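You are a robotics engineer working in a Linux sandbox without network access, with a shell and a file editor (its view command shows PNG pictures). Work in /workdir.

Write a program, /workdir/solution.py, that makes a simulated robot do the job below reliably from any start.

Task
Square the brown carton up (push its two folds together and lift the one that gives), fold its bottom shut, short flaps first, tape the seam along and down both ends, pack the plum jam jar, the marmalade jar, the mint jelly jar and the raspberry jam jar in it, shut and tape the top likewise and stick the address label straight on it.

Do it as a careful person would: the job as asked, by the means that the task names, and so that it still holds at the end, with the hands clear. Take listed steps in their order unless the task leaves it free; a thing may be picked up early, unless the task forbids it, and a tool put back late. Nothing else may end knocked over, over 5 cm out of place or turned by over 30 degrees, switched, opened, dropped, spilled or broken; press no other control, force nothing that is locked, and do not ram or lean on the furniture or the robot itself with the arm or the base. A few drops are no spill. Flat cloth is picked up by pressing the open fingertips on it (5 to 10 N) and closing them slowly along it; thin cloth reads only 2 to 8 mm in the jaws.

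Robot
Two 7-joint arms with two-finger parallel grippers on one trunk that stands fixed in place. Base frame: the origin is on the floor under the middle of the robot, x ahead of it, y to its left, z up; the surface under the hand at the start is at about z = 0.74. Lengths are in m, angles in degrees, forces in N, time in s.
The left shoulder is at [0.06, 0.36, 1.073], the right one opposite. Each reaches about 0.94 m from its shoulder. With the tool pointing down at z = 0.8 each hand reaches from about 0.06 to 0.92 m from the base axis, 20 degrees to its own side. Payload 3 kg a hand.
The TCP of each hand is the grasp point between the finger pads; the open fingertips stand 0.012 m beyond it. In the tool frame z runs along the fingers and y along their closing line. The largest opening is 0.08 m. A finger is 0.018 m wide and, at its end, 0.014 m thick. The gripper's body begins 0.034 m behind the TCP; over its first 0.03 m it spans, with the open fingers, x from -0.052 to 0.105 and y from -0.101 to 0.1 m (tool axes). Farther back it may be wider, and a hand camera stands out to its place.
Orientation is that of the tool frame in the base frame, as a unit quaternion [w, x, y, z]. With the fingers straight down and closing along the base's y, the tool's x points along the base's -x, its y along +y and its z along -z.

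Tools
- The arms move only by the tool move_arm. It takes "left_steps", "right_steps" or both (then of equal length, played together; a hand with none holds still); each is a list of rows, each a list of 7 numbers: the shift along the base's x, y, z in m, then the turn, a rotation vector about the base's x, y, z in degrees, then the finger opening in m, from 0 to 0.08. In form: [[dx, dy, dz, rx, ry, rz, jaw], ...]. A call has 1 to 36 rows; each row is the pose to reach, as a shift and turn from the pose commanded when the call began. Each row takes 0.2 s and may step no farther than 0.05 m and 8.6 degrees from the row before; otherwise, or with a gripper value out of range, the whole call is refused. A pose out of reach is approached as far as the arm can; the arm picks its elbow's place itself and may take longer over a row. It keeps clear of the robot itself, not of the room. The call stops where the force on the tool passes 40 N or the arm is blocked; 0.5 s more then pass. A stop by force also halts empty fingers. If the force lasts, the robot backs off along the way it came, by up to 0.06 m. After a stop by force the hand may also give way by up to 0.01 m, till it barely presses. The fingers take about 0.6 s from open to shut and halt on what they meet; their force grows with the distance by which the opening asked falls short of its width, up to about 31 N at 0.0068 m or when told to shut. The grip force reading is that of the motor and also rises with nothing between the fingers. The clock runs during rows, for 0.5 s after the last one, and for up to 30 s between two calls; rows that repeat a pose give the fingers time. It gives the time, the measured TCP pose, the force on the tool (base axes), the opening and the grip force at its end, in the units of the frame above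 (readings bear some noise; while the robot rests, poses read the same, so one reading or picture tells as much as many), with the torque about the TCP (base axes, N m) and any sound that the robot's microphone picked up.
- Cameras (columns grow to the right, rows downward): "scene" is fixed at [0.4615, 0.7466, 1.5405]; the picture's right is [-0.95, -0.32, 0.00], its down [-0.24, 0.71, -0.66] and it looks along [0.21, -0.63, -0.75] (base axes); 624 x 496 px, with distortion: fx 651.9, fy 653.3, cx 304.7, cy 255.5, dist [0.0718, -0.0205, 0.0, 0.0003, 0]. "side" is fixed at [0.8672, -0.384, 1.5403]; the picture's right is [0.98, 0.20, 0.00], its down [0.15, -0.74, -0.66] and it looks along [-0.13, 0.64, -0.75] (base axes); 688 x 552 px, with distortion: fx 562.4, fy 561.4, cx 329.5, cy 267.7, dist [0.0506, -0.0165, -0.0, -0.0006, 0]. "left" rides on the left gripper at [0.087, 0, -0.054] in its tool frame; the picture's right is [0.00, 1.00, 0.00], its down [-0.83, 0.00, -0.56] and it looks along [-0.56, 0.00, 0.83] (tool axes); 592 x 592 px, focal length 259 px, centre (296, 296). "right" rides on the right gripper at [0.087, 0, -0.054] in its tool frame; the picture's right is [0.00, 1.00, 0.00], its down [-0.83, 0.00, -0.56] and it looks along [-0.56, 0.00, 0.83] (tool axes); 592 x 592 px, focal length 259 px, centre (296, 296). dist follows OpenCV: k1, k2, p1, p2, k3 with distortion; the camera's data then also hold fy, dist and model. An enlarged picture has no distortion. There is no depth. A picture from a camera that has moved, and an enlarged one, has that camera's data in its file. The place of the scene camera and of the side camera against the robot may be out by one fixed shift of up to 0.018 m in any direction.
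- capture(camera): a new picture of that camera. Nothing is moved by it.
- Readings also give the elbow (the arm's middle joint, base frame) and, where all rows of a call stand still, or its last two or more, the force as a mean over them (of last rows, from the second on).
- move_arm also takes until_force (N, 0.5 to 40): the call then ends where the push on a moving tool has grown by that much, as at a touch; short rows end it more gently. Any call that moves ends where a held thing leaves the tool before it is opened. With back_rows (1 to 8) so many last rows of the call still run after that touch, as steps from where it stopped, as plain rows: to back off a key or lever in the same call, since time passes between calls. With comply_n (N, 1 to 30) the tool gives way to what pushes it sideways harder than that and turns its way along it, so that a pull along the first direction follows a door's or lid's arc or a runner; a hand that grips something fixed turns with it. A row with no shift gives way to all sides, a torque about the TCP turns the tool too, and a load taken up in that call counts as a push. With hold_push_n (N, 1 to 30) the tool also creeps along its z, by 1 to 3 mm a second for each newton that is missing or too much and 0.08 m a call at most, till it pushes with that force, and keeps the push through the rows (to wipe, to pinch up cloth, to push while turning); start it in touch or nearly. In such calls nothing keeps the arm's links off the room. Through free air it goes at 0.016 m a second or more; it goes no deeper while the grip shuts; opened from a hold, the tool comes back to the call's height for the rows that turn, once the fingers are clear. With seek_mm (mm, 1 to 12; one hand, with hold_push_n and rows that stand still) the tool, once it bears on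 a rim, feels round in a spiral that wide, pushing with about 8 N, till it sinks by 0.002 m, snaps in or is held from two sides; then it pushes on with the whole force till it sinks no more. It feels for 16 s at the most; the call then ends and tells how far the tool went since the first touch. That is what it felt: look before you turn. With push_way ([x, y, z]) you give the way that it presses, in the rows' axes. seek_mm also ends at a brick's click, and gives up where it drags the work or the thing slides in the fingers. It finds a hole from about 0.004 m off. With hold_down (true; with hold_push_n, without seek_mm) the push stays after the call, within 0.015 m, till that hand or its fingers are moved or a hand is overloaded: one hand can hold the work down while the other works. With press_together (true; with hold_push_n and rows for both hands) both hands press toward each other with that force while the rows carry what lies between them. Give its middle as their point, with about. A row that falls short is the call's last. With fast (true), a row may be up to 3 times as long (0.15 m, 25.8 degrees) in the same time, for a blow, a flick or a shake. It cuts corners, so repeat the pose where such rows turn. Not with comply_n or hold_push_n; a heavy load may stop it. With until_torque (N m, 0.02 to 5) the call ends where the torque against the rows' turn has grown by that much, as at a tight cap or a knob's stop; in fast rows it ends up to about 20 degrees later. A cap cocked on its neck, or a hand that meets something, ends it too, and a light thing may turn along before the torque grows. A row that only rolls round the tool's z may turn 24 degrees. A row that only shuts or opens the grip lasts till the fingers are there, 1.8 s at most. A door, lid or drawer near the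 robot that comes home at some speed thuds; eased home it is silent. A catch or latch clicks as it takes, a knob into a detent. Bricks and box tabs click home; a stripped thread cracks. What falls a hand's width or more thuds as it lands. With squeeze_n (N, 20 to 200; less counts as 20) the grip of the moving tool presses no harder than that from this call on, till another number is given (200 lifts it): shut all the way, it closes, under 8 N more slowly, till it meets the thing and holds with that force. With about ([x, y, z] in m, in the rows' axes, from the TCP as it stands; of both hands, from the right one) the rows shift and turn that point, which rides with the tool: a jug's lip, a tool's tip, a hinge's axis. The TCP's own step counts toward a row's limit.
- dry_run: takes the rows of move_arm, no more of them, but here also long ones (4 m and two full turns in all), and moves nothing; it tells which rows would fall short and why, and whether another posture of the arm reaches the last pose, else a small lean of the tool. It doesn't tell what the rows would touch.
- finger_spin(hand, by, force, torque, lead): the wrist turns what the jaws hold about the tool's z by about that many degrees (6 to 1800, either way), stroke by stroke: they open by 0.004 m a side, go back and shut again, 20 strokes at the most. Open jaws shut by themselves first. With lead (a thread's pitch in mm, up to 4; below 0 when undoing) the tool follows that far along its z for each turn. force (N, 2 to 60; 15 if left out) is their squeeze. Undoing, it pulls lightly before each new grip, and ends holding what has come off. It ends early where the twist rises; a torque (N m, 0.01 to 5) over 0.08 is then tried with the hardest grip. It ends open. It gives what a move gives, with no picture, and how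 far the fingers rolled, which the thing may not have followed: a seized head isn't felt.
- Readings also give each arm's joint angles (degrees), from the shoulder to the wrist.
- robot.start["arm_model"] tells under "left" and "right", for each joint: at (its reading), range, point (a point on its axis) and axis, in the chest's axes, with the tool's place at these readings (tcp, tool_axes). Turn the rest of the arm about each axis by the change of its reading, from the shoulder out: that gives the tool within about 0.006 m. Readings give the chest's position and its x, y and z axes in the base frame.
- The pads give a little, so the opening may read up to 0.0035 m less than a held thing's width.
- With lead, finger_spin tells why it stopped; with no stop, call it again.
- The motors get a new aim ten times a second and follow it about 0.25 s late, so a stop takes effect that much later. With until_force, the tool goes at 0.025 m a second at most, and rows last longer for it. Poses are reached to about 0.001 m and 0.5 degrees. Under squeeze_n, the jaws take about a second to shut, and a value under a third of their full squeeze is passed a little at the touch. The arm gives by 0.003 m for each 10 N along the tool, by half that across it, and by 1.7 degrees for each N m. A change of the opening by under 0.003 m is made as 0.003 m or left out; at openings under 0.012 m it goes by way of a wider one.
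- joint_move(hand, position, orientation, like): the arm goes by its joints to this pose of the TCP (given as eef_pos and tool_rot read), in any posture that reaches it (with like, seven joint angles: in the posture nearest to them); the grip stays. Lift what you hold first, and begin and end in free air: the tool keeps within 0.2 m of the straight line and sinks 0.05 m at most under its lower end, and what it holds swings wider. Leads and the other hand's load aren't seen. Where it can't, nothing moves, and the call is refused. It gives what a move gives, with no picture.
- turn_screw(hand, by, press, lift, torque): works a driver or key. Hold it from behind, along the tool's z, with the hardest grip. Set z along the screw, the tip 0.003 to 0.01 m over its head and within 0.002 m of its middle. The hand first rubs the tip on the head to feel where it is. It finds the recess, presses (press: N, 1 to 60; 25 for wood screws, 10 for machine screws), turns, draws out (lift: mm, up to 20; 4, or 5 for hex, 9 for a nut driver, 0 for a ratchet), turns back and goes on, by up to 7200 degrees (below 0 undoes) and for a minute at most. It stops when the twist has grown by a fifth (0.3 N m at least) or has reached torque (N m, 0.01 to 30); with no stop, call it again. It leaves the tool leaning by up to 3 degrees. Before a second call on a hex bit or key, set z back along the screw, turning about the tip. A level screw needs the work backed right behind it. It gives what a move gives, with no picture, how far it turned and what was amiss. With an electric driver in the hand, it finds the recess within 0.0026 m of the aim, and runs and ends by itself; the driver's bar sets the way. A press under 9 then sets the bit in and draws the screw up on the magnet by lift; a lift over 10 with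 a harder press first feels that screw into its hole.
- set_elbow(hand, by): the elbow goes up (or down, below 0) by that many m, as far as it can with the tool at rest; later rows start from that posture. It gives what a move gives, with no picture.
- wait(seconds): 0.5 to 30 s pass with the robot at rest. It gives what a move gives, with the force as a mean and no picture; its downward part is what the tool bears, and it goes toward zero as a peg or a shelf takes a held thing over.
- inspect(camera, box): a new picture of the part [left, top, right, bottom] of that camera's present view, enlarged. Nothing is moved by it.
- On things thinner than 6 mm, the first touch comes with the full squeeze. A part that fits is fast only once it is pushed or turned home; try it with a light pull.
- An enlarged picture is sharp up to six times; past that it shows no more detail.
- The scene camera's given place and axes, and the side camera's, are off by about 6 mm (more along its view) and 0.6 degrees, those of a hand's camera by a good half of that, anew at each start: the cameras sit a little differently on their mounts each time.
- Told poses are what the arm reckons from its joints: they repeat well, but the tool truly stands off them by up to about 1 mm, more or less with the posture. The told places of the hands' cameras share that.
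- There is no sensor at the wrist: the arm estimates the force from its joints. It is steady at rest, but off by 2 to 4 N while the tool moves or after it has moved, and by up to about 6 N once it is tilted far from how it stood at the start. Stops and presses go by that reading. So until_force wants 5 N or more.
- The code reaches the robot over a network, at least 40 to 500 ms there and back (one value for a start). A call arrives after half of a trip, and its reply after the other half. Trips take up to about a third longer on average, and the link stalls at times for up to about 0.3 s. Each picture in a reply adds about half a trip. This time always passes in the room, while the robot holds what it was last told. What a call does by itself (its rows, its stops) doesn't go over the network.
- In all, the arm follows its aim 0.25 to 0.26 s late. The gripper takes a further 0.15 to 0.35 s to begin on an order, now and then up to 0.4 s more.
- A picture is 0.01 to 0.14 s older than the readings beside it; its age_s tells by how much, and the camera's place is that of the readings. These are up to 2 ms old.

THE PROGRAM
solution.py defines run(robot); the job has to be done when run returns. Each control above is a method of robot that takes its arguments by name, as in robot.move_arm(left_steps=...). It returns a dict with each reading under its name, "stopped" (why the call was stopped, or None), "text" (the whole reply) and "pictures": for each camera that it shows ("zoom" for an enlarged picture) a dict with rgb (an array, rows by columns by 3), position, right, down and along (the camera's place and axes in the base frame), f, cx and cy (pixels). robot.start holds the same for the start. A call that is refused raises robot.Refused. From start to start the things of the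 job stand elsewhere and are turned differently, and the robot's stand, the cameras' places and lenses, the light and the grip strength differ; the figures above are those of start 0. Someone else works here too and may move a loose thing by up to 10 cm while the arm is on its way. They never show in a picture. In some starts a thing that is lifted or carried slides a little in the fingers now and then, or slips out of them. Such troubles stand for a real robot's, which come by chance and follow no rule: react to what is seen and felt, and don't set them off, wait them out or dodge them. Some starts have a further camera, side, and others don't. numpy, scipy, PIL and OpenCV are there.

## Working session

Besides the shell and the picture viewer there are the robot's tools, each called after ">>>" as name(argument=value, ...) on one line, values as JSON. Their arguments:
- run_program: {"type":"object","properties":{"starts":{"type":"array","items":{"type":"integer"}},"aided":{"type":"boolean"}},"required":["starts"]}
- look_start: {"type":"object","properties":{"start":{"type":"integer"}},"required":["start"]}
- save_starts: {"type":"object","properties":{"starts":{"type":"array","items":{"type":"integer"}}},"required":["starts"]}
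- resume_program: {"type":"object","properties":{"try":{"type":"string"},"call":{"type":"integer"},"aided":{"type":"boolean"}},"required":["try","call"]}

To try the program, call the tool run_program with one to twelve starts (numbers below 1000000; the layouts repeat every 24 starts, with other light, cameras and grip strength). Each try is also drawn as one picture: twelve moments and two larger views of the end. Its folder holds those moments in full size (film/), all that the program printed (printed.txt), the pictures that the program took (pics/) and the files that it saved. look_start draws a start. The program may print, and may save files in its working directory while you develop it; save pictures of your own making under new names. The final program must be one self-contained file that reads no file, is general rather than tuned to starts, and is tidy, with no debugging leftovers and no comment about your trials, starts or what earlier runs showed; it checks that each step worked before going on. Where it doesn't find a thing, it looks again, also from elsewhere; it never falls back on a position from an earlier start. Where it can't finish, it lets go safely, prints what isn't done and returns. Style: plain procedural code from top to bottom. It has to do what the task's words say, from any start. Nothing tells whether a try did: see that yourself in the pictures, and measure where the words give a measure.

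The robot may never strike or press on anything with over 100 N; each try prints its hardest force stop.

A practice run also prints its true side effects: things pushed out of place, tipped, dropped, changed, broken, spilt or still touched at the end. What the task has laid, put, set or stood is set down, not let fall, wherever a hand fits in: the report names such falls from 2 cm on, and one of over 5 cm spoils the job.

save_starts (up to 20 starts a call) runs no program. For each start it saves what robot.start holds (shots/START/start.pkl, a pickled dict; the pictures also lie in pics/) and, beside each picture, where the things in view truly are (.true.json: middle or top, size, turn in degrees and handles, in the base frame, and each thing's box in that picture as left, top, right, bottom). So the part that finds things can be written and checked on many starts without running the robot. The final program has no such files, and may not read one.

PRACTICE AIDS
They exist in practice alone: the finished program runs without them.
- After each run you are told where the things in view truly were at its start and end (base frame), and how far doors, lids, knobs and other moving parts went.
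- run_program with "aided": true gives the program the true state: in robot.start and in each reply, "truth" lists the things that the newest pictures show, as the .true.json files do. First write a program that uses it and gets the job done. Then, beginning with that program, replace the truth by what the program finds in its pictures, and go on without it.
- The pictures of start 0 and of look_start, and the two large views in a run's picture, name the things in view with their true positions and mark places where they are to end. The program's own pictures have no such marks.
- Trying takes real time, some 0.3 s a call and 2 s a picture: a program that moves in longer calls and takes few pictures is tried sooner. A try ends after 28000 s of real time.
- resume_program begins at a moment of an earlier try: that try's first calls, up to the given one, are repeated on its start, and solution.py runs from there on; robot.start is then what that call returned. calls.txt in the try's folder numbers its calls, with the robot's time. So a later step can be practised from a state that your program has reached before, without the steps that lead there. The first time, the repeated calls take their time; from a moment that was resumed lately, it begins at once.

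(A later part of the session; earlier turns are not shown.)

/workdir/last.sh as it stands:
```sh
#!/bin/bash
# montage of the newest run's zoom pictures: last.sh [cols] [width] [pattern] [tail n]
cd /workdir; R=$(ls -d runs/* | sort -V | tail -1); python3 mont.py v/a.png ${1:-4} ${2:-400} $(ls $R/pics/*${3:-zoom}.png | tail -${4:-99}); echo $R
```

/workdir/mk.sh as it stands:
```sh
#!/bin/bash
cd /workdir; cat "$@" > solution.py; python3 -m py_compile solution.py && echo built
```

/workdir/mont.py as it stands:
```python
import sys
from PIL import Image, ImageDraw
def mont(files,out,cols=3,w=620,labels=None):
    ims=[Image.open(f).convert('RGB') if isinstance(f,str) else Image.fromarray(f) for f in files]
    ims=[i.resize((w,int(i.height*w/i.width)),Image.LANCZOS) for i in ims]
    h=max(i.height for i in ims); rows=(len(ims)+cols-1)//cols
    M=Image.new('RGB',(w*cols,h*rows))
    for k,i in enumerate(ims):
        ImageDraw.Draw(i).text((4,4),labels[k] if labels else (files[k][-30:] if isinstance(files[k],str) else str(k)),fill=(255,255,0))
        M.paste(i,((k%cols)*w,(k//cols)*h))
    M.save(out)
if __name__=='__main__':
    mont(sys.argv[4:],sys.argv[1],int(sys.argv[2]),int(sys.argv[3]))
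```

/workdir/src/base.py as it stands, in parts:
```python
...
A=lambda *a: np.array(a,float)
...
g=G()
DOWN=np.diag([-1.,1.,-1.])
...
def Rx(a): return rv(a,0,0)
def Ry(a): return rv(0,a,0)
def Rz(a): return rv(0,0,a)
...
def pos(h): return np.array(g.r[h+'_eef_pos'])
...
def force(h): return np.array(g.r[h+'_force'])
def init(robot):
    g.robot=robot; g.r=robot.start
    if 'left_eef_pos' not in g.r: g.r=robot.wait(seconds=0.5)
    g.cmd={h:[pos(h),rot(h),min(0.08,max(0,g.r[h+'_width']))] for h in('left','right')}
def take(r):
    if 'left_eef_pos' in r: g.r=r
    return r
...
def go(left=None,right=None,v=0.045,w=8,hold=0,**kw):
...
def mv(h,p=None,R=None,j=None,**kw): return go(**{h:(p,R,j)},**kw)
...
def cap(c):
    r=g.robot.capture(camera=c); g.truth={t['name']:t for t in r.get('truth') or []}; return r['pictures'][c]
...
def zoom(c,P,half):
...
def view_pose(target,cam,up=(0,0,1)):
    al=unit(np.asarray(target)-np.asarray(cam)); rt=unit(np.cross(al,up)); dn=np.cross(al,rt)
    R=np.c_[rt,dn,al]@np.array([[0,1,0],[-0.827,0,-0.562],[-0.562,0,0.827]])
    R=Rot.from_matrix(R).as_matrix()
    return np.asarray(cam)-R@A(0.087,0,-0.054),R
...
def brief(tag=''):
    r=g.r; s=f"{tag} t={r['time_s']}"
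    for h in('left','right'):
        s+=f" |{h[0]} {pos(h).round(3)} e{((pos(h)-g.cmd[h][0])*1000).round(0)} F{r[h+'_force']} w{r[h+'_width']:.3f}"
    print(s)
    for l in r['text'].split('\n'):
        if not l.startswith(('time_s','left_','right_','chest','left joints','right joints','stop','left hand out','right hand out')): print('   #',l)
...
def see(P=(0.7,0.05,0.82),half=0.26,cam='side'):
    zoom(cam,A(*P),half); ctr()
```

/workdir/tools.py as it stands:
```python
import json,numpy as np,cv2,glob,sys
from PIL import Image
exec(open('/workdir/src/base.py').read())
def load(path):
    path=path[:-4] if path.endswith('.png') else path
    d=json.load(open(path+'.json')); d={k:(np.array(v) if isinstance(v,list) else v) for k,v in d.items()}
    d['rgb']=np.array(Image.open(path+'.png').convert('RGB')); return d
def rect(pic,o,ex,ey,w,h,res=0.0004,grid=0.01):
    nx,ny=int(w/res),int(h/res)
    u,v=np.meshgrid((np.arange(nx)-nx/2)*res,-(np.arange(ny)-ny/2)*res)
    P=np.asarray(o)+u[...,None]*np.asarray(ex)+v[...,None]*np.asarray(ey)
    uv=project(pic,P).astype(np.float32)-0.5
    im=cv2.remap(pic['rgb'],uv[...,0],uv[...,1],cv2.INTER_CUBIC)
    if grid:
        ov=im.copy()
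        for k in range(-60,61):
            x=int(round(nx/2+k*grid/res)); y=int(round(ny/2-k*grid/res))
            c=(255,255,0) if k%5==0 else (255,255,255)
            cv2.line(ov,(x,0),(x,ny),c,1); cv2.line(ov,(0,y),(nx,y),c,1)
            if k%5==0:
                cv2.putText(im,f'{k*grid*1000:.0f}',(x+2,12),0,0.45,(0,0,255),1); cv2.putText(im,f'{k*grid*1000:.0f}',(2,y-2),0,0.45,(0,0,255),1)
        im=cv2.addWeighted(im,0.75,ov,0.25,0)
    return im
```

>>> resume_program(try="runs/008_start17", call=4, aided=true)

```text
start 17: the program ran to its end; ended at 31 s after 18 calls; force stops 0; side effects: jp carton right is still touched; jp carton left is still touched; picture: runs/009_start17/film.png
truly, at the start (base frame, m): brown carton middle [0.74, 0.12, 0.742], turned -90.0 degrees; plum jam jar middle [0.615, 0.32, 0.773], turned -100.0 degrees; brown carton inside top [0.698, 0.12, 0.813], turned -90.0 degrees; marmalade jar middle [0.615, 0.405, 0.773], turned -88.0 degrees; mint jelly jar middle [0.7, 0.32, 0.773], turned -76.0 degrees; raspberry jam jar middle [0.7, 0.405, 0.773], turned -64.0 degrees; address label middle [0.808, 0.37, 0.815], turned -90.0 degrees; brown carton back bottom flap middle [0.656, -0.02, 0.751], turned to 0.0 degrees (shut 90.0, open 0.0); brown carton right bottom flap middle [0.66, -0.05, 0.744], turned to -0.0 degrees (shut 90.0, open 0.0); brown carton back wall middle [0.74, -0.02, 0.751], turned to 178.0 degrees (shut 90.0, open 0.0); brown carton front bottom flap middle [0.656, 0.12, 0.742], turned to 0.0 degrees (shut 90.0, open 0.0); brown carton back top flap middle [0.824, -0.02, 0.751], turned to 0.0 degrees (shut 90.0, open 0.0); brown carton left bottom flap middle [0.66, 0.15,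 0.748], turned to 0.0 degrees (shut 90.0, open 0.0); brown carton left wall middle [0.74, 0.15, 0.748], turned to 2.0 degrees (shut 90.0, open 0.0); brown carton front top flap middle [0.824, 0.12, 0.742], turned to 0.0 degrees (shut 90.0, open 0.0); brown carton left top flap middle [0.82, 0.15, 0.748], turned to 0.0 degrees (shut 90.0, open 0.0)
truly, at the end (base frame, m): brown carton middle [0.625, 0.08, 0.775], turned -90.0 degrees; plum jam jar middle [0.615, 0.32, 0.773], turned -100.0 degrees; brown carton inside top [0.583, 0.105, 0.843], turned -90.0 degrees; marmalade jar middle [0.615, 0.405, 0.773], turned -88.0 degrees; mint jelly jar middle [0.7, 0.32, 0.773], turned -76.0 degrees; raspberry jam jar middle [0.7, 0.405, 0.773], turned -64.0 degrees; address label middle [0.808, 0.37, 0.815], turned -90.0 degrees; brown carton left wall middle [0.625, 0.111, 0.771], turned to 2.0 degrees (shut 90.0, open 0.0); brown carton right wall middle [0.625, -0.079, 0.835], turned to 2.0 degrees (shut 90.0, open 0.0); brown carton back wall middle [0.625, -0.048, 0.831], turned to 178.0 degrees (shut 90.0, open 0.0); brown carton left bottom flap middle [0.545, 0.111, 0.771], turned to 0.0 degrees (shut 90.0, open 0.0); brown carton left top flap middle [0.705, 0.111, 0.771], turned to 0.0 degrees (shut 90.0, open 0.0); brown carton right bottom flap middle [0.545, -0.079, 0.835], turned to -0.0 degrees (shut 90.0, open 0.0); brown carton right top flap middle [0.705, -0.079, 0.835], turned to -0.0 degrees (shut 90.0, open 0.0); brown carton front bottom flap middle [0.541, 0.08, 0.775], turned to 0.0 degrees (shut 90.0, open 0.0); brown carton front top flap middle [0.709, 0.081, 0.775], turned to 0.0 degrees (shut 90.0, open 0.0)
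truly, parts that move: brown carton back bottom flap turns from 90 (shut) to 0 (open) degrees: 0 at the start, 0 to 0 on the way, 0 at the end; brown carton right bottom flap turns from 90 (shut) to 0 (open) degrees: -0 at the start, -0 to -0 on the way, -0 at the end; brown carton back wall turns from 90 (shut) to 0 (open) degrees: 178 at the start, 178 to 178 on the way, 178 at the end; brown carton front bottom flap turns from 90 (shut) to 0 (open) degrees: 0 at the start, 0 to 0 on the way, 0 at the end; brown carton back top flap turns from 90 (shut) to 0 (open) degrees: 0 at the start, 0 to 0 on the way, 0 at the end; brown carton left bottom flap turns from 90 (shut) to 0 (open) degrees: 0 at the start, 0 to 0 on the way, 0 at the end; brown carton left wall turns from 90 (shut) to 0 (open) degrees: 2 at the start, 2 to 2 on the way, 2 at the end; brown carton front top flap turns from 90 (shut) to 0 (open) degrees: 0 at the start, 0 to 0 on the way, 0 at the end
 t=13.2 |l [0.622 0.166 0.752] e[ 1. -0. -1.] F[-0.3, -0.3, 1.3] w0.040 |r [ 0.621 -0.208  0.753] e[ 0.  1. -0.] F[0.0, 1.3, 1.3] w0.040
  STOP stopped in row 9 (right hand): the force on the tool changed by as much as was asked; the commanded pose now l
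 t=15.7 |l [0.622 0.169 0.753] e[ 1.  3. -0.] F[-1.1, -0.2, 0.2] w0.040 |r [ 0.621 -0.188  0.753] e[0. 0. 0.] F[-0.8, 0.7, 0.9] w0.040
      C[0.623, 0.06, 0.742] y-90.0 t0 bbf=0 btf=0 bw=178 fbf=0 ftf=0 lbf=0 ltf=0 lw=2 rbf=-0 
 t=17.5 |l [0.622 0.171 0.753] e[ 1.  5. -0.] F[-0.9, 3.9, 0.7] w0.040 |r [ 0.622 -0.186  0.753] e[ 1. -3. -0.] F[-1.3, -4.7, 0.6] w0.040
 t=18.9 |l [0.622 0.171 0.753] e[ 1.  5. -0.] F[-1.1, 4.4, 0.9] w0.040 |r [ 0.621 -0.186  0.76 ] e[ 0. -2. -0.] F[-0.6, -5.0, -1.4] w0.040
      C[0.623, 0.062, 0.744] y-90.0 t1 bbf=0 btf=0 bw=178 fbf=0 ftf=0 lbf=0 ltf=0 lw=2 rbf=-0 
 t=21.0 |l [0.622 0.172 0.753] e[ 1.  6. -0.] F[-1.1, 5.6, 1.1] w0.040 |r [ 0.622 -0.184  0.777] e[ 1. -3.  0.] F[-0.1, -5.9, -1.3] w0.040
      C[0.623, 0.063, 0.749] y-90.0 t4 bbf=0 btf=0 bw=178 fbf=0 ftf=0 lbf=0 ltf=0 lw=2 rbf=-0 
 t=23.4 |l [0.622 0.174 0.753] e[ 1.  8. -0.] F[-1.3, 9.3, 1.8] w0.040 |r [ 0.622 -0.18   0.8  ] e[ 1. -5.  0.] F[-1.1, -9.6, -0.7] w0.040
      C[0.624, 0.065, 0.755] y-90.0 t8 bbf=0 btf=0 bw=178 fbf=0 ftf=0 lbf=0 ltf=0 lw=2 rbf=-0 
 t=25.7 |l [0.623 0.176 0.752] e[ 2. 10. -1.] F[-1.2, 14.6, 2.1] w0.040 |r [ 0.622 -0.173  0.822] e[ 1. -8.  2.] F[-1.1, -16.1, 3.0] w0.040
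      C[0.624, 0.069, 0.762] y-90.0 t12 bbf=0 btf=0 bw=178 fbf=0 ftf=0 lbf=0 ltf=0 lw=2 rbf=-0 
 t=28.0 |l [0.623 0.18  0.752] e[ 2. 14. -1.] F[-0.9, 21.7, 3.2] w0.040 |r [ 0.624 -0.163  0.842] e[  3. -11.   3.] F[-1.6, -23.6, 5.2] w0.040
      C[0.624, 0.074, 0.77] y-90.0 t16 bbf=0 btf=0 bw=178 fbf=0 ftf=0 lbf=0 ltf=0 lw=2 rbf=-0 
 t=30.3 |l [0.624 0.184 0.753] e[ 3. 18. -0.] F[-0.7, 30.9, 2.4] w0.040 |r [ 0.625 -0.152  0.861] e[  4. -17.   4.] F[-1.6, -36.3, 12.6] w0.040
      C[0.625, 0.08, 0.775] y-90.0 t20 bbf=0 btf=0 bw=178 fbf=0 ftf=0 lbf=0 ltf=0 lw=2 rbf=-0
```

```bash
cd /workdir; cat > src/e1.py <<'E'
def tipdrop(R):
    return max((R@A(sx*0.009,0,0.012))[2]*-1 for sx in(-1,1))
def run(robot):
    init(robot)
    x=0.621; yl=0.151; yh=yl-0.2
    mv('left',A(0.5,0.3,0.95))
    for y in (-0.185,0.0,0.148):
        p,R=view_pose(A(0.505,y,0.746),A(0.40,y,0.765))
        h='right' if y<0.1 else 'left'
        if h=='left': mv('right',A(0.5,-0.25,0.95),DOWN)
        R=Ry(-25)@Rz(180)@DOWN if 0 else Ry(-35)@DOWN
        p=A(0.40,y,0.765)-R@A(0.087,0,-0.054)
        go(**{h:[(A(0.42,y,0.9),R,0.08),(p+A(0,0,0.01),)]}); brief()
        zoom(h,A(0.505,y,0.746),0.03 if y else 0.07)
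        mv(h,A(0.42,y,0.9))
E
./mk.sh src/base.py src/e1.py
```

```text
built
```

>>> resume_program(try="runs/008_start17", call=4, aided=true)

```text
start 17: the program ran to its end; ended at 27 s after 14 calls; force stops 0; side effects: none; picture: runs/010_start17/film.png
truly, at the start (base frame, m): brown carton middle [0.74, 0.12, 0.742], turned -90.0 degrees; plum jam jar middle [0.615, 0.32, 0.773], turned -100.0 degrees; brown carton inside top [0.698, 0.12, 0.813], turned -90.0 degrees; marmalade jar middle [0.615, 0.405, 0.773], turned -88.0 degrees; mint jelly jar middle [0.7, 0.32, 0.773], turned -76.0 degrees; raspberry jam jar middle [0.7, 0.405, 0.773], turned -64.0 degrees; address label middle [0.808, 0.37, 0.815], turned -90.0 degrees; brown carton back bottom flap middle [0.656, -0.02, 0.751], turned to 0.0 degrees (shut 90.0, open 0.0); brown carton right bottom flap middle [0.66, -0.05, 0.744], turned to -0.0 degrees (shut 90.0, open 0.0); brown carton back wall middle [0.74, -0.02, 0.751], turned to 178.0 degrees (shut 90.0, open 0.0); brown carton front bottom flap middle [0.656, 0.12, 0.742], turned to 0.0 degrees (shut 90.0, open 0.0); brown carton back top flap middle [0.824, -0.02, 0.751], turned to 0.0 degrees (shut 90.0, open 0.0); brown carton left bottom flap middle [0.66, 0.15, 0.748], turned to 0.0 degrees (shut 90.0, open 0.0); brown carton left wall middle [0.74, 0.15, 0.748], turned to 2.0 degrees (shut 90.0, open 0.0); brown carton front top flap middle [0.824, 0.12, 0.742], turned to 0.0 degrees (shut 90.0, open 0.0); brown carton left top flap middle [0.82, 0.15, 0.748], turned to 0.0 degrees (shut 90.0, open 0.0)
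truly, at the end (base frame, m): brown carton middle [0.621, 0.051, 0.742], turned -90.0 degrees; plum jam jar middle [0.615, 0.32, 0.773], turned -100.0 degrees; brown carton inside top [0.579, 0.051, 0.813], turned -90.0 degrees; marmalade jar middle [0.615, 0.405, 0.773], turned -88.0 degrees; mint jelly jar middle [0.7, 0.32, 0.773], turned -76.0 degrees; raspberry jam jar middle [0.7, 0.405, 0.773], turned -64.0 degrees; address label middle [0.808, 0.37, 0.815], turned -90.0 degrees; brown carton left bottom flap middle [0.541, 0.08, 0.748], turned to 0.0 degrees (shut 90.0, open 0.0); brown carton front bottom flap middle [0.537, 0.05, 0.742], turned to 0.0 degrees (shut 90.0, open 0.0); brown carton right bottom flap middle [0.543, -0.12, 0.744], turned to -0.0 degrees (shut 90.0, open 0.0); brown carton back bottom flap middle [0.539, -0.09, 0.751], turned to 0.0 degrees (shut 90.0, open 0.0); brown carton left wall middle [0.621, 0.081, 0.748], turned to 2.0 degrees (shut 90.0, open 0.0); brown carton right wall middle [0.623, -0.119, 0.744], turned to 2.0 degrees (shut 90.0, open 0.0); brown carton back wall middle [0.622, -0.089, 0.751], turned to 178.0 degrees (shut 90.0, open 0.0); red tape gun middle [0.744, -0.286, 0.769], turned 10.0 degrees; brown carton left top flap middle [0.701, 0.082, 0.748], turned to 0.0 degrees (shut 90.0, open 0.0)
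truly, parts that move: brown carton back bottom flap turns from 90 (shut) to 0 (open) degrees: 0 at the start, 0 to 0 on the way, 0 at the end; brown carton right bottom flap turns from 90 (shut) to 0 (open) degrees: -0 at the start, -0 to -0 on the way, -0 at the end; brown carton back wall turns from 90 (shut) to 0 (open) degrees: 178 at the start, 178 to 178 on the way, 178 at the end; brown carton front bottom flap turns from 90 (shut) to 0 (open) degrees: 0 at the start, 0 to 0 on the way, 0 at the end; brown carton back top flap turns from 90 (shut) to 0 (open) degrees: 0 at the start, 0 to 0 on the way, 0 at the end; brown carton left bottom flap turns from 90 (shut) to 0 (open) degrees: 0 at the start, 0 to 0 on the way, 0 at the end; brown carton left wall turns from 90 (shut) to 0 (open) degrees: 2 at the start, 2 to 2 on the way, 2 at the end; brown carton front top flap turns from 90 (shut) to 0 (open) degrees: 0 at the start, 0 to 0 on the way, 0 at the end
 t=14.0 |l [0.5  0.3  0.95] e[ 0.  0. -0.] F[0.3, -0.4, -0.3] w0.070 |r [ 0.502 -0.185  0.781] e[ 0.  0. -0.] F[-0.8, -0.4, 0.3] w0.080
 t=18.2 |l [0.5  0.3  0.95] e[ 0.  0. -0.] F[0.7, 0.3, 0.8] w0.070 |r [0.502 0.001 0.781] e[-1.  1. -0.] F[-1.4, 0.6, 0.9] w0.080
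 t=25.1 |l [0.503 0.148 0.78 ] e[ 1.  1. -1.] F[-0.8, 0.8, 0.1] w0.080 |r [ 0.5   -0.248  0.95 ] e[0. 2. 0.] F[0.8, 0.7, -0.8] w0.080
```

```bash
cd /workdir; ./last.sh 3 600
```

```text
runs/010_start17
```

View /workdir/v/a.png

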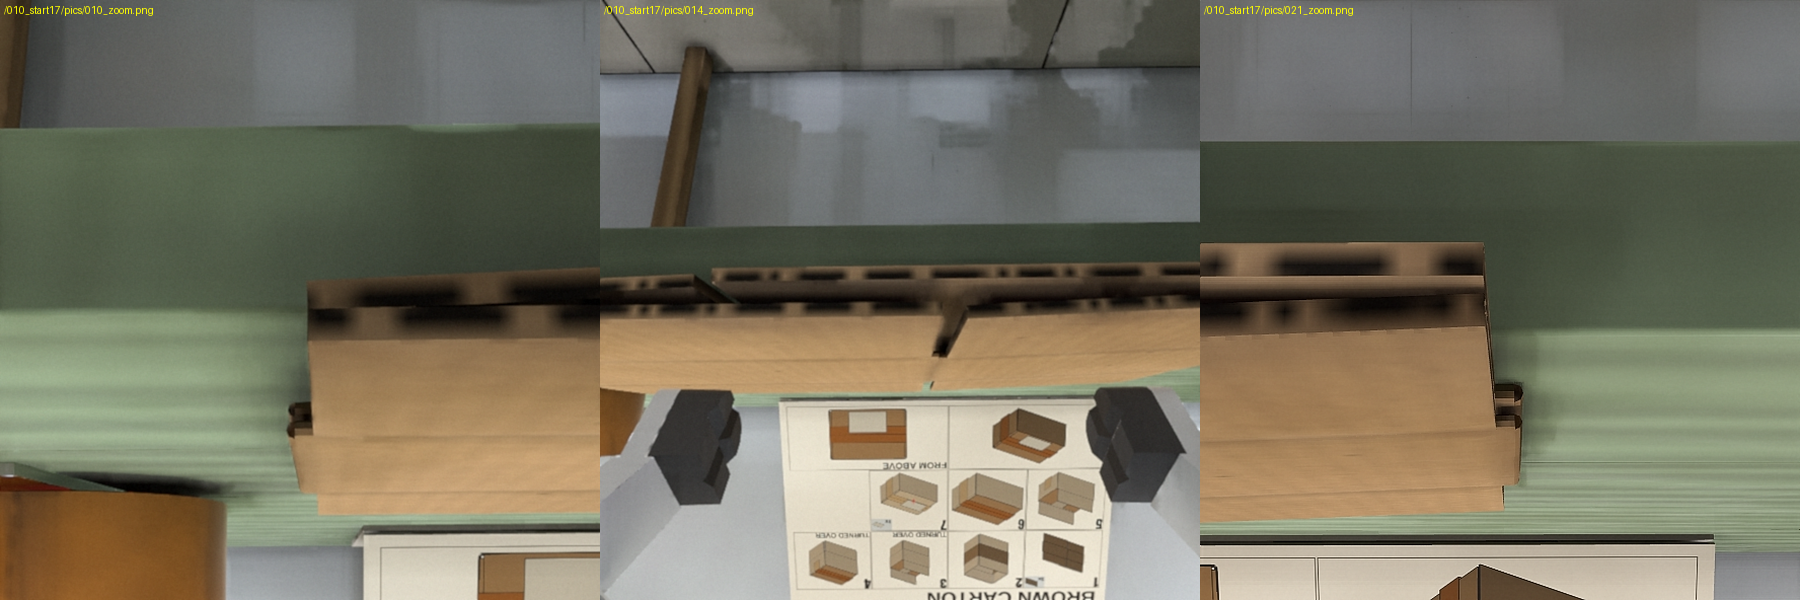

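```bash
cd /workdir; cat > src/e1.py <<'E'
def tipdrop(R):
    return max((R@A(sx*0.009,0,0.012))[2]*-1 for sx in(-1,1))
def tw():
    cap('side'); T=g.truth; c=T['brown carton']
    return f"C{c['centre']} t{c['tilt']} "+' '.join(f"{n.split()[2]}={t['now']}" for n,t in T.items() if 'wall' in n)+f" F{force('right')}"
def run(robot):
    init(robot)
    x=0.621; yl=0.151; yh=yl-0.2
    for bl,br in ((0,0),(-10,-10),(8,8),(8,-10),(-10,8)):
        RL=Rx(-bl)@Rz(-90)@DOWN; RR=Rx(br)@Rz(90)@DOWN
        zl=0.7405+tipdrop(RL); zr=0.7405+tipdrop(RR)
        go(left=[(A(x,yl+0.02,0.80),RL,0.04),(A(x,yl+0.02,0.77),)],right=[(A(x,yh-0.16,0.80),RR,0.04),(A(x,yh-0.16,0.77),)])
        go(left=(A(x,yl+0.02,zl),),right=(A(x,yh-0.16,zr),),v=0.005)
        for d in (0.008,0.016):
            go(left=(A(x,yl+0.009-d,zl),),right=(A(x,yh-0.149+d,zr),),v=0.003,hold=3); print(bl,br,d,tw())
        for dz in (0.004,0.012):
            mv('right',A(x,yh-0.149+d,zr+dz),v=0.002,hold=3); print(bl,br,'up',dz,tw())
        if g.truth['brown carton']['tilt']<1: break
        mv('right',A(x,yh-0.149+d,zr),v=0.003)
        go(left=(A(x,yl+0.02,zl),),right=(A(x,yh-0.16,zr),),v=0.005)
        go(left=(A(x,yl+0.02,0.79),),right=(A(x,yh-0.16,0.79),))
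E
./mk.sh src/base.py src/e1.py
```

```text
built
```

>>> resume_program(try="runs/008_start17", call=4, aided=true)

```text
start 17: the program ran to its end; ended at 22 s after 10 calls; force stops 0; side effects: jp carton is still touched; jp carton right is still touched; jp carton back is still touched; jp carton left is still touched; picture: runs/011_start17/film.png
truly, at the start (base frame, m): brown carton middle [0.74, 0.12, 0.742], turned -90.0 degrees; plum jam jar middle [0.615, 0.32, 0.773], turned -100.0 degrees; brown carton inside top [0.698, 0.12, 0.813], turned -90.0 degrees; marmalade jar middle [0.615, 0.405, 0.773], turned -88.0 degrees; mint jelly jar middle [0.7, 0.32, 0.773], turned -76.0 degrees; raspberry jam jar middle [0.7, 0.405, 0.773], turned -64.0 degrees; address label middle [0.808, 0.37, 0.815], turned -90.0 degrees; brown carton back bottom flap middle [0.656, -0.02, 0.751], turned to 0.0 degrees (shut 90.0, open 0.0); brown carton right bottom flap middle [0.66, -0.05, 0.744], turned to -0.0 degrees (shut 90.0, open 0.0); brown carton back wall middle [0.74, -0.02, 0.751], turned to 178.0 degrees (shut 90.0, open 0.0); brown carton front bottom flap middle [0.656, 0.12, 0.742], turned to 0.0 degrees (shut 90.0, open 0.0); brown carton back top flap middle [0.824, -0.02, 0.751], turned to 0.0 degrees (shut 90.0, open 0.0); brown carton left bottom flap middle [0.66, 0.15, 0.748], turned to 0.0 degrees (shut 90.0, open 0.0); brown carton left wall middle [0.74, 0.15, 0.748], turned to 2.0 degrees (shut 90.0, open 0.0); brown carton front top flap middle [0.824, 0.12, 0.742], turned to 0.0 degrees (shut 90.0, open 0.0); brown carton left top flap middle [0.82, 0.15, 0.748], turned to 0.0 degrees (shut 90.0, open 0.0)
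truly, at the end (base frame, m): brown carton middle [0.624, 0.051, 0.742], turned -90.0 degrees; plum jam jar middle [0.615, 0.32, 0.773], turned -100.0 degrees; brown carton inside top [0.582, 0.051, 0.813], turned -90.0 degrees; marmalade jar middle [0.615, 0.405, 0.773], turned -88.0 degrees; mint jelly jar middle [0.7, 0.32, 0.773], turned -76.0 degrees; raspberry jam jar middle [0.7, 0.405, 0.773], turned -64.0 degrees; address label middle [0.808, 0.37, 0.815], turned -90.0 degrees; brown carton left wall middle [0.624, 0.082, 0.754], turned to 6.9 degrees (shut 90.0, open 0.0); brown carton right wall middle [0.623, -0.119, 0.75], turned to 6.9 degrees (shut 90.0, open 0.0); brown carton back wall middle [0.623, -0.088, 0.762], turned to 173.1 degrees (shut 90.0, open 0.0); brown carton left top flap middle [0.704, 0.082, 0.754], turned to 0.0 degrees (shut 90.0, open 0.0); brown carton left bottom flap middle [0.544, 0.082, 0.754], turned to 0.0 degrees (shut 90.0, open 0.0); brown carton right bottom flap middle [0.543, -0.118, 0.75], turned to -0.0 degrees (shut 90.0, open 0.0); brown carton right top flap middle [0.703, -0.118, 0.75], turned to -0.0 degrees (shut 90.0, open 0.0); brown carton back bottom flap middle [0.54, -0.088, 0.762], turned to 0.0 degrees (shut 90.0, open 0.0); brown carton front top flap middle [0.707, 0.051, 0.742], turned to 0.0 degrees (shut 90.0, open 0.0)
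truly, parts that move: brown carton back bottom flap turns from 90 (shut) to 0 (open) degrees: 0 at the start, 0 to 0 on the way, 0 at the end; brown carton right bottom flap turns from 90 (shut) to 0 (open) degrees: -0 at the start, -0 to -0 on the way, -0 at the end; brown carton back wall turns from 90 (shut) to 0 (open) degrees: 178 at the start, 173.1 to 178 on the way, 173.1 at the end; brown carton front bottom flap turns from 90 (shut) to 0 (open) degrees: 0 at the start, 0 to 0 on the way, 0 at the end; brown carton back top flap turns from 90 (shut) to 0 (open) degrees: 0 at the start, 0 to 0 on the way, 0 at the end; brown carton left bottom flap turns from 90 (shut) to 0 (open) degrees: 0 at the start, 0 to 0 on the way, 0 at the end; brown carton left wall turns from 90 (shut) to 0 (open) degrees: 2 at the start, 2 to 6.9 on the way, 6.9 at the end; brown carton front top flap turns from 90 (shut) to 0 (open) degrees: 0 at the start, 0 to 0 on the way, 0 at the end
0 0 0.008 C[0.623, 0.052, 0.742] t0 left=2.0 back=178.0 F[ -1.5 -14.7   2.3]
0 0 0.016 C[0.623, 0.052, 0.742] t0 left=2.0 back=178.0 F[ -2.1 -29.9   2.7]
0 0 up 0.004 C[0.624, 0.052, 0.742] t0 left=3.1 back=176.9 F[ -2.6 -29.5  -1. ]
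0 0 up 0.012 C[0.624, 0.051, 0.742] t0 left=6.9 back=173.1 F[ -0.8 -29.6  -0.9]
```

```bash
cd /workdir
cat > src/e1.py <<'E'
def tipdrop(R):
    return max((R@A(sx*0.009,0,0.012))[2]*-1 for sx in(-1,1))
def tw():
    cap('side'); T=g.truth; c=T.get('brown carton',{'centre':0,'tilt':0})
    return f"C{c['centre']} t{c['tilt']} "+' '.join(f"{n.split()[2]}={t['now']}" for n,t in T.items() if 'wall' in n)+f" F{force('right')} {force('left')} {pos('right')}"
def run(robot):
    init(robot)
    x=0.621; yl=0.151; yh=yl-0.2; z=0.7525
    RL=Rz(-90)@DOWN; RR=Rz(90)@DOWN
    g.cmd['left']=[A(x,yl+0.009-0.016,z),RL,0.04]; g.cmd['right']=[A(x,yh-0.149+0.016,z+0.012),RR,0.04]
    def P(a,d):
        a=np.radians(a); return A(x,yh-0.009-0.14*np.cos(a)+d,z-0.005+0.14*np.sin(a))
    def L(d,b=0):
        R=Rx(-b)@RL
        return (A(x,yl-d,0.7405)-R@A(-0.009,0,0.012)+A(0,0,0.018*np.sin(np.radians(b))),R)
    for a,d in ((12,0.010),(20,0.005),(30,0.003),(40,0.003),(50,0.003),(40,0.003),(30,0.003),(20,0.003),(50,0.003)):
        go(left=L(d),right=(P(a,d),),v=0.004,hold=2); print(a,tw())
    see((0.62,0,0.8))
E
./mk.sh src/base.py src/e1.py; tail -3 runs/011_start17/calls.txt
```

```text
built
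12 19.4 s capture
13 21.4 s move_arm
14 21.5 s capture
```

>>> resume_program(try="runs/011_start17", call=13, aided=true)

```text
start 17: the program ran to its end; ended at 46 s after 20 calls; force stops 0; side effects: jp carton right is still touched; jp carton left is still touched; picture: runs/012_start17/film.png
truly, at the start (base frame, m): brown carton middle [0.74, 0.12, 0.742], turned -90.0 degrees; plum jam jar middle [0.615, 0.32, 0.773], turned -100.0 degrees; brown carton inside top [0.698, 0.12, 0.813], turned -90.0 degrees; marmalade jar middle [0.615, 0.405, 0.773], turned -88.0 degrees; mint jelly jar middle [0.7, 0.32, 0.773], turned -76.0 degrees; raspberry jam jar middle [0.7, 0.405, 0.773], turned -64.0 degrees; address label middle [0.808, 0.37, 0.815], turned -90.0 degrees; brown carton back bottom flap middle [0.656, -0.02, 0.751], turned to 0.0 degrees (shut 90.0, open 0.0); brown carton right bottom flap middle [0.66, -0.05, 0.744], turned to -0.0 degrees (shut 90.0, open 0.0); brown carton back wall middle [0.74, -0.02, 0.751], turned to 178.0 degrees (shut 90.0, open 0.0); brown carton front bottom flap middle [0.656, 0.12, 0.742], turned to 0.0 degrees (shut 90.0, open 0.0); brown carton back top flap middle [0.824, -0.02, 0.751], turned to 0.0 degrees (shut 90.0, open 0.0); brown carton left bottom flap middle [0.66, 0.15, 0.748], turned to 0.0 degrees (shut 90.0, open 0.0); brown carton left wall middle [0.74, 0.15, 0.748], turned to 2.0 degrees (shut 90.0, open 0.0); brown carton front top flap middle [0.824, 0.12, 0.742], turned to 0.0 degrees (shut 90.0, open 0.0); brown carton left top flap middle [0.82, 0.15, 0.748], turned to 0.0 degrees (shut 90.0, open 0.0)
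truly, at the end (base frame, m): brown carton middle [0.624, 0.049, 0.744], turned -90.0 degrees; plum jam jar middle [0.615, 0.32, 0.773], turned -100.0 degrees; brown carton inside top [0.582, 0.051, 0.816], turned -90.0 degrees; marmalade jar middle [0.615, 0.405, 0.773], turned -88.0 degrees; mint jelly jar middle [0.7, 0.32, 0.773], turned -76.0 degrees; raspberry jam jar middle [0.7, 0.405, 0.773], turned -64.0 degrees; address label middle [0.808, 0.37, 0.815], turned -90.0 degrees; brown carton left wall middle [0.624, 0.107, 0.8], turned to 50.8 degrees (shut 90.0, open 0.0); brown carton right wall middle [0.623, -0.096, 0.802], turned to 50.8 degrees (shut 90.0, open 0.0); brown carton left bottom flap middle [0.544, 0.108, 0.8], turned to 0.0 degrees (shut 90.0, open 0.0); brown carton left top flap middle [0.704, 0.107, 0.8], turned to 0.0 degrees (shut 90.0, open 0.0); brown carton right bottom flap middle [0.543, -0.095, 0.802], turned to -0.0 degrees (shut 90.0, open 0.0); brown carton right top flap middle [0.703, -0.096, 0.802], turned to -0.0 degrees (shut 90.0, open 0.0); brown carton back wall middle [0.623, -0.037, 0.858], turned to 129.2 degrees (shut 90.0, open 0.0); brown carton back bottom flap middle [0.54, -0.037, 0.858], turned to 0.0 degrees (shut 90.0, open 0.0); brown carton front bottom flap middle [0.54, 0.049, 0.744], turned to 0.0 degrees (shut 90.0, open 0.0)
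truly, parts that move: brown carton back bottom flap turns from 90 (shut) to 0 (open) degrees: 0 at the start, 0 to 0 on the way, 0 at the end; brown carton right bottom flap turns from 90 (shut) to 0 (open) degrees: -0 at the start, -0 to -0 on the way, -0 at the end; brown carton back wall turns from 90 (shut) to 0 (open) degrees: 178 at the start, 128.3 to 178 on the way, 129.2 at the end; brown carton front bottom flap turns from 90 (shut) to 0 (open) degrees: 0 at the start, 0 to 0 on the way, 0 at the end; brown carton back top flap turns from 90 (shut) to 0 (open) degrees: 0 at the start, 0 to 0 on the way, 0 at the end; brown carton left bottom flap turns from 90 (shut) to 0 (open) degrees: 0 at the start, 0 to 0 on the way, 0 at the end; brown carton left wall turns from 90 (shut) to 0 (open) degrees: 2 at the start, 2 to 51.7 on the way, 50.8 at the end; brown carton front top flap turns from 90 (shut) to 0 (open) degrees: 0 at the start, 0 to 0 on the way, 0 at the end
12 C[0.624, 0.051, 0.742] t0 left=12.3 back=167.7 F[ -0.8 -19.3   2.2] [-1.1 18.7  3.5] [ 0.6222 -0.194   0.7768]
20 C[0.624, 0.051, 0.742] t0 left=20.7 back=159.3 F[ 0.1 -9.4  1.1] [-0.4 10.1  2.1] [ 0.6225 -0.1893  0.7957]
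30 C[0.623, 0.05, 0.742] t0 left=31.8 back=148.2 F[ 0.6 -6.3 -0.4] [-0.8  5.2  1.2] [ 0.6219 -0.1786  0.8179]
40 C[0.623, 0.05, 0.742] t0 left=42.1 right=42.1 back=137.9 F[-0.8 -6.1  3.4] [-1.   5.4  1.3] [ 0.6216 -0.1644  0.8381]
50 C[0.624, 0.049, 0.742] t0 left=51.7 right=51.7 back=128.3 F[-0.1 -8.2  0.2] [-1.9  6.8  3.5] [ 0.6221 -0.148   0.8546]
40 C[0.623, 0.048, 0.742] t0 left=44.3 right=44.3 back=135.7 F[-0.4 -2.4 -0.6] [0.  3.6 3.2] [ 0.6211 -0.1629  0.838 ]
30 C[0.623, 0.048, 0.742] t0 left=34.2 back=145.8 F[-0.1 -4.1  2.6] [-0.1  3.1  3.2] [ 0.6217 -0.1774  0.8183]
20 C[0.624, 0.049, 0.742] t0 left=24.0 back=156.0 F[ 1.1 -5.   2.3] [-0.3  3.5  3.7] [ 0.6219 -0.1881  0.7962]
50 C[0.624, 0.049, 0.744] t1 left=50.8 back=129.2 F[-1.6 -8.1  1.8] [-1.1  8.1  4.4] [ 0.6218 -0.1479  0.8547]
      C[0.624, 0.049, 0.744] y-90.0 t1 bbf=0 bw=129 fbf=0 lbf=0 ltf=0 lw=51 rbf=-0 rtf=-0 rw=51
```

```bash
cd /workdir; cat > src/e1.py <<'E'
def tw():
    cap('side'); T=g.truth; c=T.get('brown carton',{'centre':0,'tilt':0})
    return f"C{c['centre']} t{c['tilt']} "+' '.join(f"{n.split()[2]}={t['now']}" for n,t in T.items() if 'wall' in n)[:10]+f" F{force('right')} {force('left')} {pos('right')}"
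def run(robot):
    init(robot)
    x=0.621; yl=0.151; yh=yl-0.2; z=0.7525
    RL=Rz(-90)@DOWN; RR=Rz(90)@DOWN
    def P(a,d):
        b=max(0,a-75); R=Rx(b)@RR
        a=np.radians(a); c=A(x,yh-0.14*np.cos(a)+d,0.743+0.14*np.sin(a))
        return (c-R@A(-0.011,0,0.005),R)
    def L(d,b=0):
        R=Rx(-b)@RL
        return (A(x,yl-d,0.7405)-R@A(-0.009,0,0.012)+A(0,0,0.018*np.sin(np.radians(b))),R)
    g.cmd['left']=[*L(0.003),0.04]; g.cmd['right']=[A(x,yh-0.009-0.14*np.cos(np.radians(50))+0.003,z-0.005+0.14*np.sin(np.radians(50))),RR,0.04]
    for a,d,b in ((55,0.003,10),(65,0.002,20),(75,0.0,27),(85,-0.004,27),(95,-0.016,27),(105,-0.029,27),(115,-0.043,27)):
        go(left=L(d,b),right=P(a,0.003),v=0.005,w=3,hold=2); print(a,tw())
        if a in(75,95,115): see((0.62,0,0.8),cam='scene')
    for a,d,b in ((105,-0.035,27),(95,-0.025,27),(85,-0.015,27),(75,-0.01,27),(65,-0.01,27)):
        go(left=L(d,b),right=P(a,0.003),v=0.005,w=3,hold=2); print(a,tw())
    see((0.62,0,0.8))
E
./mk.sh src/base.py src/e1.py; sed -n 20,24p runs/012_start17/calls.txt
```

```text
built
20 30.1 s move_arm
21 30.2 s capture
22 32.6 s move_arm
23 32.8 s capture
24 35.2 s move_arm
```

>>> resume_program(try="runs/012_start17", call=22, aided=true)

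```text
start 17: the program ran to its end; ended at 59 s after 30 calls; force stops 0; side effects: jp carton back is still touched; jp carton left is still touched; picture: runs/013_start17/film.png
truly, at the start (base frame, m): brown carton middle [0.74, 0.12, 0.742], turned -90.0 degrees; plum jam jar middle [0.615, 0.32, 0.773], turned -100.0 degrees; brown carton inside top [0.698, 0.12, 0.813], turned -90.0 degrees; marmalade jar middle [0.615, 0.405, 0.773], turned -88.0 degrees; mint jelly jar middle [0.7, 0.32, 0.773], turned -76.0 degrees; raspberry jam jar middle [0.7, 0.405, 0.773], turned -64.0 degrees; address label middle [0.808, 0.37, 0.815], turned -90.0 degrees; brown carton back bottom flap middle [0.656, -0.02, 0.751], turned to 0.0 degrees (shut 90.0, open 0.0); brown carton right bottom flap middle [0.66, -0.05, 0.744], turned to -0.0 degrees (shut 90.0, open 0.0); brown carton back wall middle [0.74, -0.02, 0.751], turned to 178.0 degrees (shut 90.0, open 0.0); brown carton front bottom flap middle [0.656, 0.12, 0.742], turned to 0.0 degrees (shut 90.0, open 0.0); brown carton back top flap middle [0.824, -0.02, 0.751], turned to 0.0 degrees (shut 90.0, open 0.0); brown carton left bottom flap middle [0.66, 0.15, 0.748], turned to 0.0 degrees (shut 90.0, open 0.0); brown carton left wall middle [0.74, 0.15, 0.748], turned to 2.0 degrees (shut 90.0, open 0.0); brown carton front top flap middle [0.824, 0.12, 0.742], turned to 0.0 degrees (shut 90.0, open 0.0); brown carton left top flap middle [0.82, 0.15, 0.748], turned to 0.0 degrees (shut 90.0, open 0.0)
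truly, at the end (base frame, m): brown carton middle [0.621, 0.06, 0.761], turned -91.0 degrees; plum jam jar middle [0.616, 0.374, 0.773], turned -98.0 degrees; marmalade jar middle [0.614, 0.426, 0.773], turned -90.0 degrees; mint jelly jar middle [0.7, 0.32, 0.773], turned -76.0 degrees; raspberry jam jar middle [0.7, 0.405, 0.773], turned -64.0 degrees; address label middle [0.808, 0.37, 0.815], turned -90.0 degrees; brown carton left wall middle [0.622, 0.147, 0.813], turned to 68.1 degrees (shut 90.0, open 0.0); brown carton right wall middle [0.62, -0.053, 0.85], turned to 68.1 degrees (shut 90.0, open 0.0); brown carton left bottom flap middle [0.542, 0.148, 0.813], turned to 0.0 degrees (shut 90.0, open 0.0); brown carton left top flap middle [0.702, 0.146, 0.813], turned to 0.0 degrees (shut 90.0, open 0.0); brown carton right top flap middle [0.7, -0.054, 0.85], turned to 0.2 degrees (shut 90.0, open 0.0); brown carton right bottom flap middle [0.54, -0.052, 0.85], turned to 0.0 degrees (shut 90.0, open 0.0); brown carton front bottom flap middle [0.537, 0.06, 0.761], turned to 0.1 degrees (shut 90.0, open 0.0); brown carton front top flap middle [0.705, 0.059, 0.761], turned to 0.5 degrees (shut 90.0, open 0.0); brown carton back wall middle [0.621, 0.034, 0.902], turned to 111.9 degrees (shut 90.0, open 0.0); brown carton back top flap middle [0.705, 0.033, 0.902], turned to 0.0 degrees (shut 90.0, open 0.0)
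truly, parts that move: brown carton back bottom flap turns from 90 (shut) to 0 (open) degrees: 0 at the start, 0 to 0 on the way, 0 at the end; brown carton right bottom flap turns from 90 (shut) to 0 (open) degrees: -0 at the start, -0 to -0 on the way, 0 at the end; brown carton back wall turns from 90 (shut) to 0 (open) degrees: 178 at the start, 95.9 to 178 on the way, 111.9 at the end; brown carton front bottom flap turns from 90 (shut) to 0 (open) degrees: 0 at the start, 0 to 0.1 on the way, 0.1 at the end; brown carton back top flap turns from 90 (shut) to 0 (open) degrees: 0 at the start, 0 to 0 on the way, 0 at the end; brown carton left bottom flap turns from 90 (shut) to 0 (open) degrees: 0 at the start, 0 to 0 on the way, 0 at the end; brown carton left wall turns from 90 (shut) to 0 (open) degrees: 2 at the start, 2 to 84.1 on the way, 68.1 at the end; brown carton front top flap turns from 90 (shut) to 0 (open) degrees: 0 at the start, 0 to 0.5 on the way, 0.5 at the end
55 C[0.623, 0.048, 0.743] t1 left=58.4  F[-0.9 -2.8  1.5] [0.  4.1 2.2] [ 0.6215 -0.1377  0.8632]
65 C[0.623, 0.048, 0.745] t1 left=69.0  F[-0.5 -0.5  0.9] [-0.2  1.6  0. ] [ 0.6208 -0.1159  0.8746]
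75 C[0.622, 0.05, 0.746] t1 left=78.5  F[ 0.2 -1.5  0.7] [-0.1  0.8  1. ] [ 0.6212 -0.0924  0.8837]
      C[0.622, 0.05, 0.746] y-91.0 t1 bbf=0 btf=0 bw=102 fbf=0 lbf=0 ltf=0 lw=78 rbf=-0 rtf=-0 rw=78 
85 C[0.622, 0.051, 0.761] t11 right=72.5 F[-2.1 -5.3  2. ] [0.3 1.7 0.6] [ 0.6212 -0.0701  0.8858]
95 C[0.624, 0.072, 0.77] t16 right=64.9 F[ -0.1 -12.7   2.6] [ 1.7 10.4  0.1] [ 0.6229 -0.0506  0.8866]
      C[0.624, 0.072, 0.77] y-90.0 t16 bbf=0 btf=0 bw=115 fbf=0 lbf=0 ltf=0 lw=65 rbf=0 rtf=0 rw=65 
105 C[0.625, 0.089, 0.769] t16 right=68.0 F[ -1.9 -22.    4.8] [ 0.  18.6 -1.2] [ 0.6246 -0.0307  0.8808]
115 C[0.626, 0.107, 0.77] t17 right=68.3 F[ -0.8 -30.7   9.2] [ 0.9 26.9 -2.6] [ 0.6277 -0.012   0.8712]
      C[0.626, 0.107, 0.77] y-90.0 t17 btf=0 bw=112 fbf=0 ftf=0 lbf=0 ltf=0 lw=68 rbf=0 rtf=0 rw=68 
105 C[0.623, 0.08, 0.773] t18 right=76.0 F[ -1.4 -13.2   5. ] [-1.2 16.  -0.7] [ 0.6238 -0.0266  0.8796]
95 C[0.621, 0.05, 0.773] t18 right=84.1 F[ 1.1 -1.6  1.3] [-0.5  5.5  0.4] [ 0.6221 -0.0452  0.8847]
85 C[0.621, 0.041, 0.77] t17 right=84.0 F[-1.6 -1.8  0. ] [0.6 3.4 0.2] [ 0.6218 -0.0699  0.8859]
75 C[0.621, 0.04, 0.764] t13 right=83.0 F[-0.6  0.1  0.7] [ 0.5  2.1 -0.3] [ 0.621  -0.0927  0.8836]
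65 C[0.621, 0.06, 0.761] t11 left=68.1  F[-1.2 -2.3 -2.1] [ 1.1  1.2 -0.2] [ 0.6213 -0.1154  0.8753]
      C[0.621, 0.06, 0.761] y-91.0 t11 btf=0 bw=112 fbf=0 ftf=0 lbf=0 ltf=0 lw=68 rbf=0 rtf=0 rw=68
```

```bash
cd /workdir; ./last.sh 4 450 zoom 4
```

```text
runs/013_start17
```

View /workdir/v/a.png

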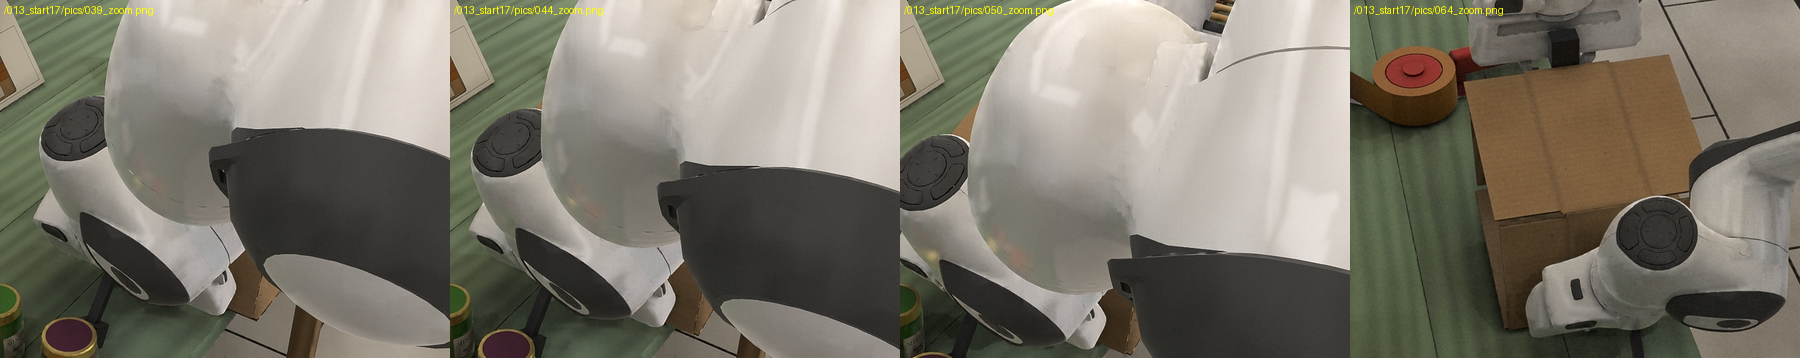

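```bash
cd /workdir; sed -n 23,30p runs/013_start17/calls.txt; cat > src/e1.py <<'E'
def tw():
    cap('side'); T=g.truth; c=T.get('brown carton',{'centre':0,'tilt':0})
    return f"t={g.r['time_s']} C{c['centre']} t{c['tilt']} "+' '.join(f"{n.split()[2]}={t['now']}" for n,t in T.items() if 'wall' in n)[:10]+f" F{force('right')} {force('left')} {pos('right')}"
def run(robot):
    init(robot)
    p=pos('right')
    for d in (0.005,0.01,0.02,0.04,0.07):
        mv('right',p+A(0,-d,0),v=0.005); print(d,tw())
    for k in range(3):
        take(robot.wait(seconds=5)); print(tw())
    see((0.62,0,0.8))
E
./mk.sh src/base.py src/e1.py
```

```text
23 34.4 s move_arm
24 34.5 s capture
25 36.6 s move_arm
26 36.6 s capture
27 38.7 s move_arm
28 38.8 s capture
29 38.9 s capture
30 39.0 s inspect
built
```

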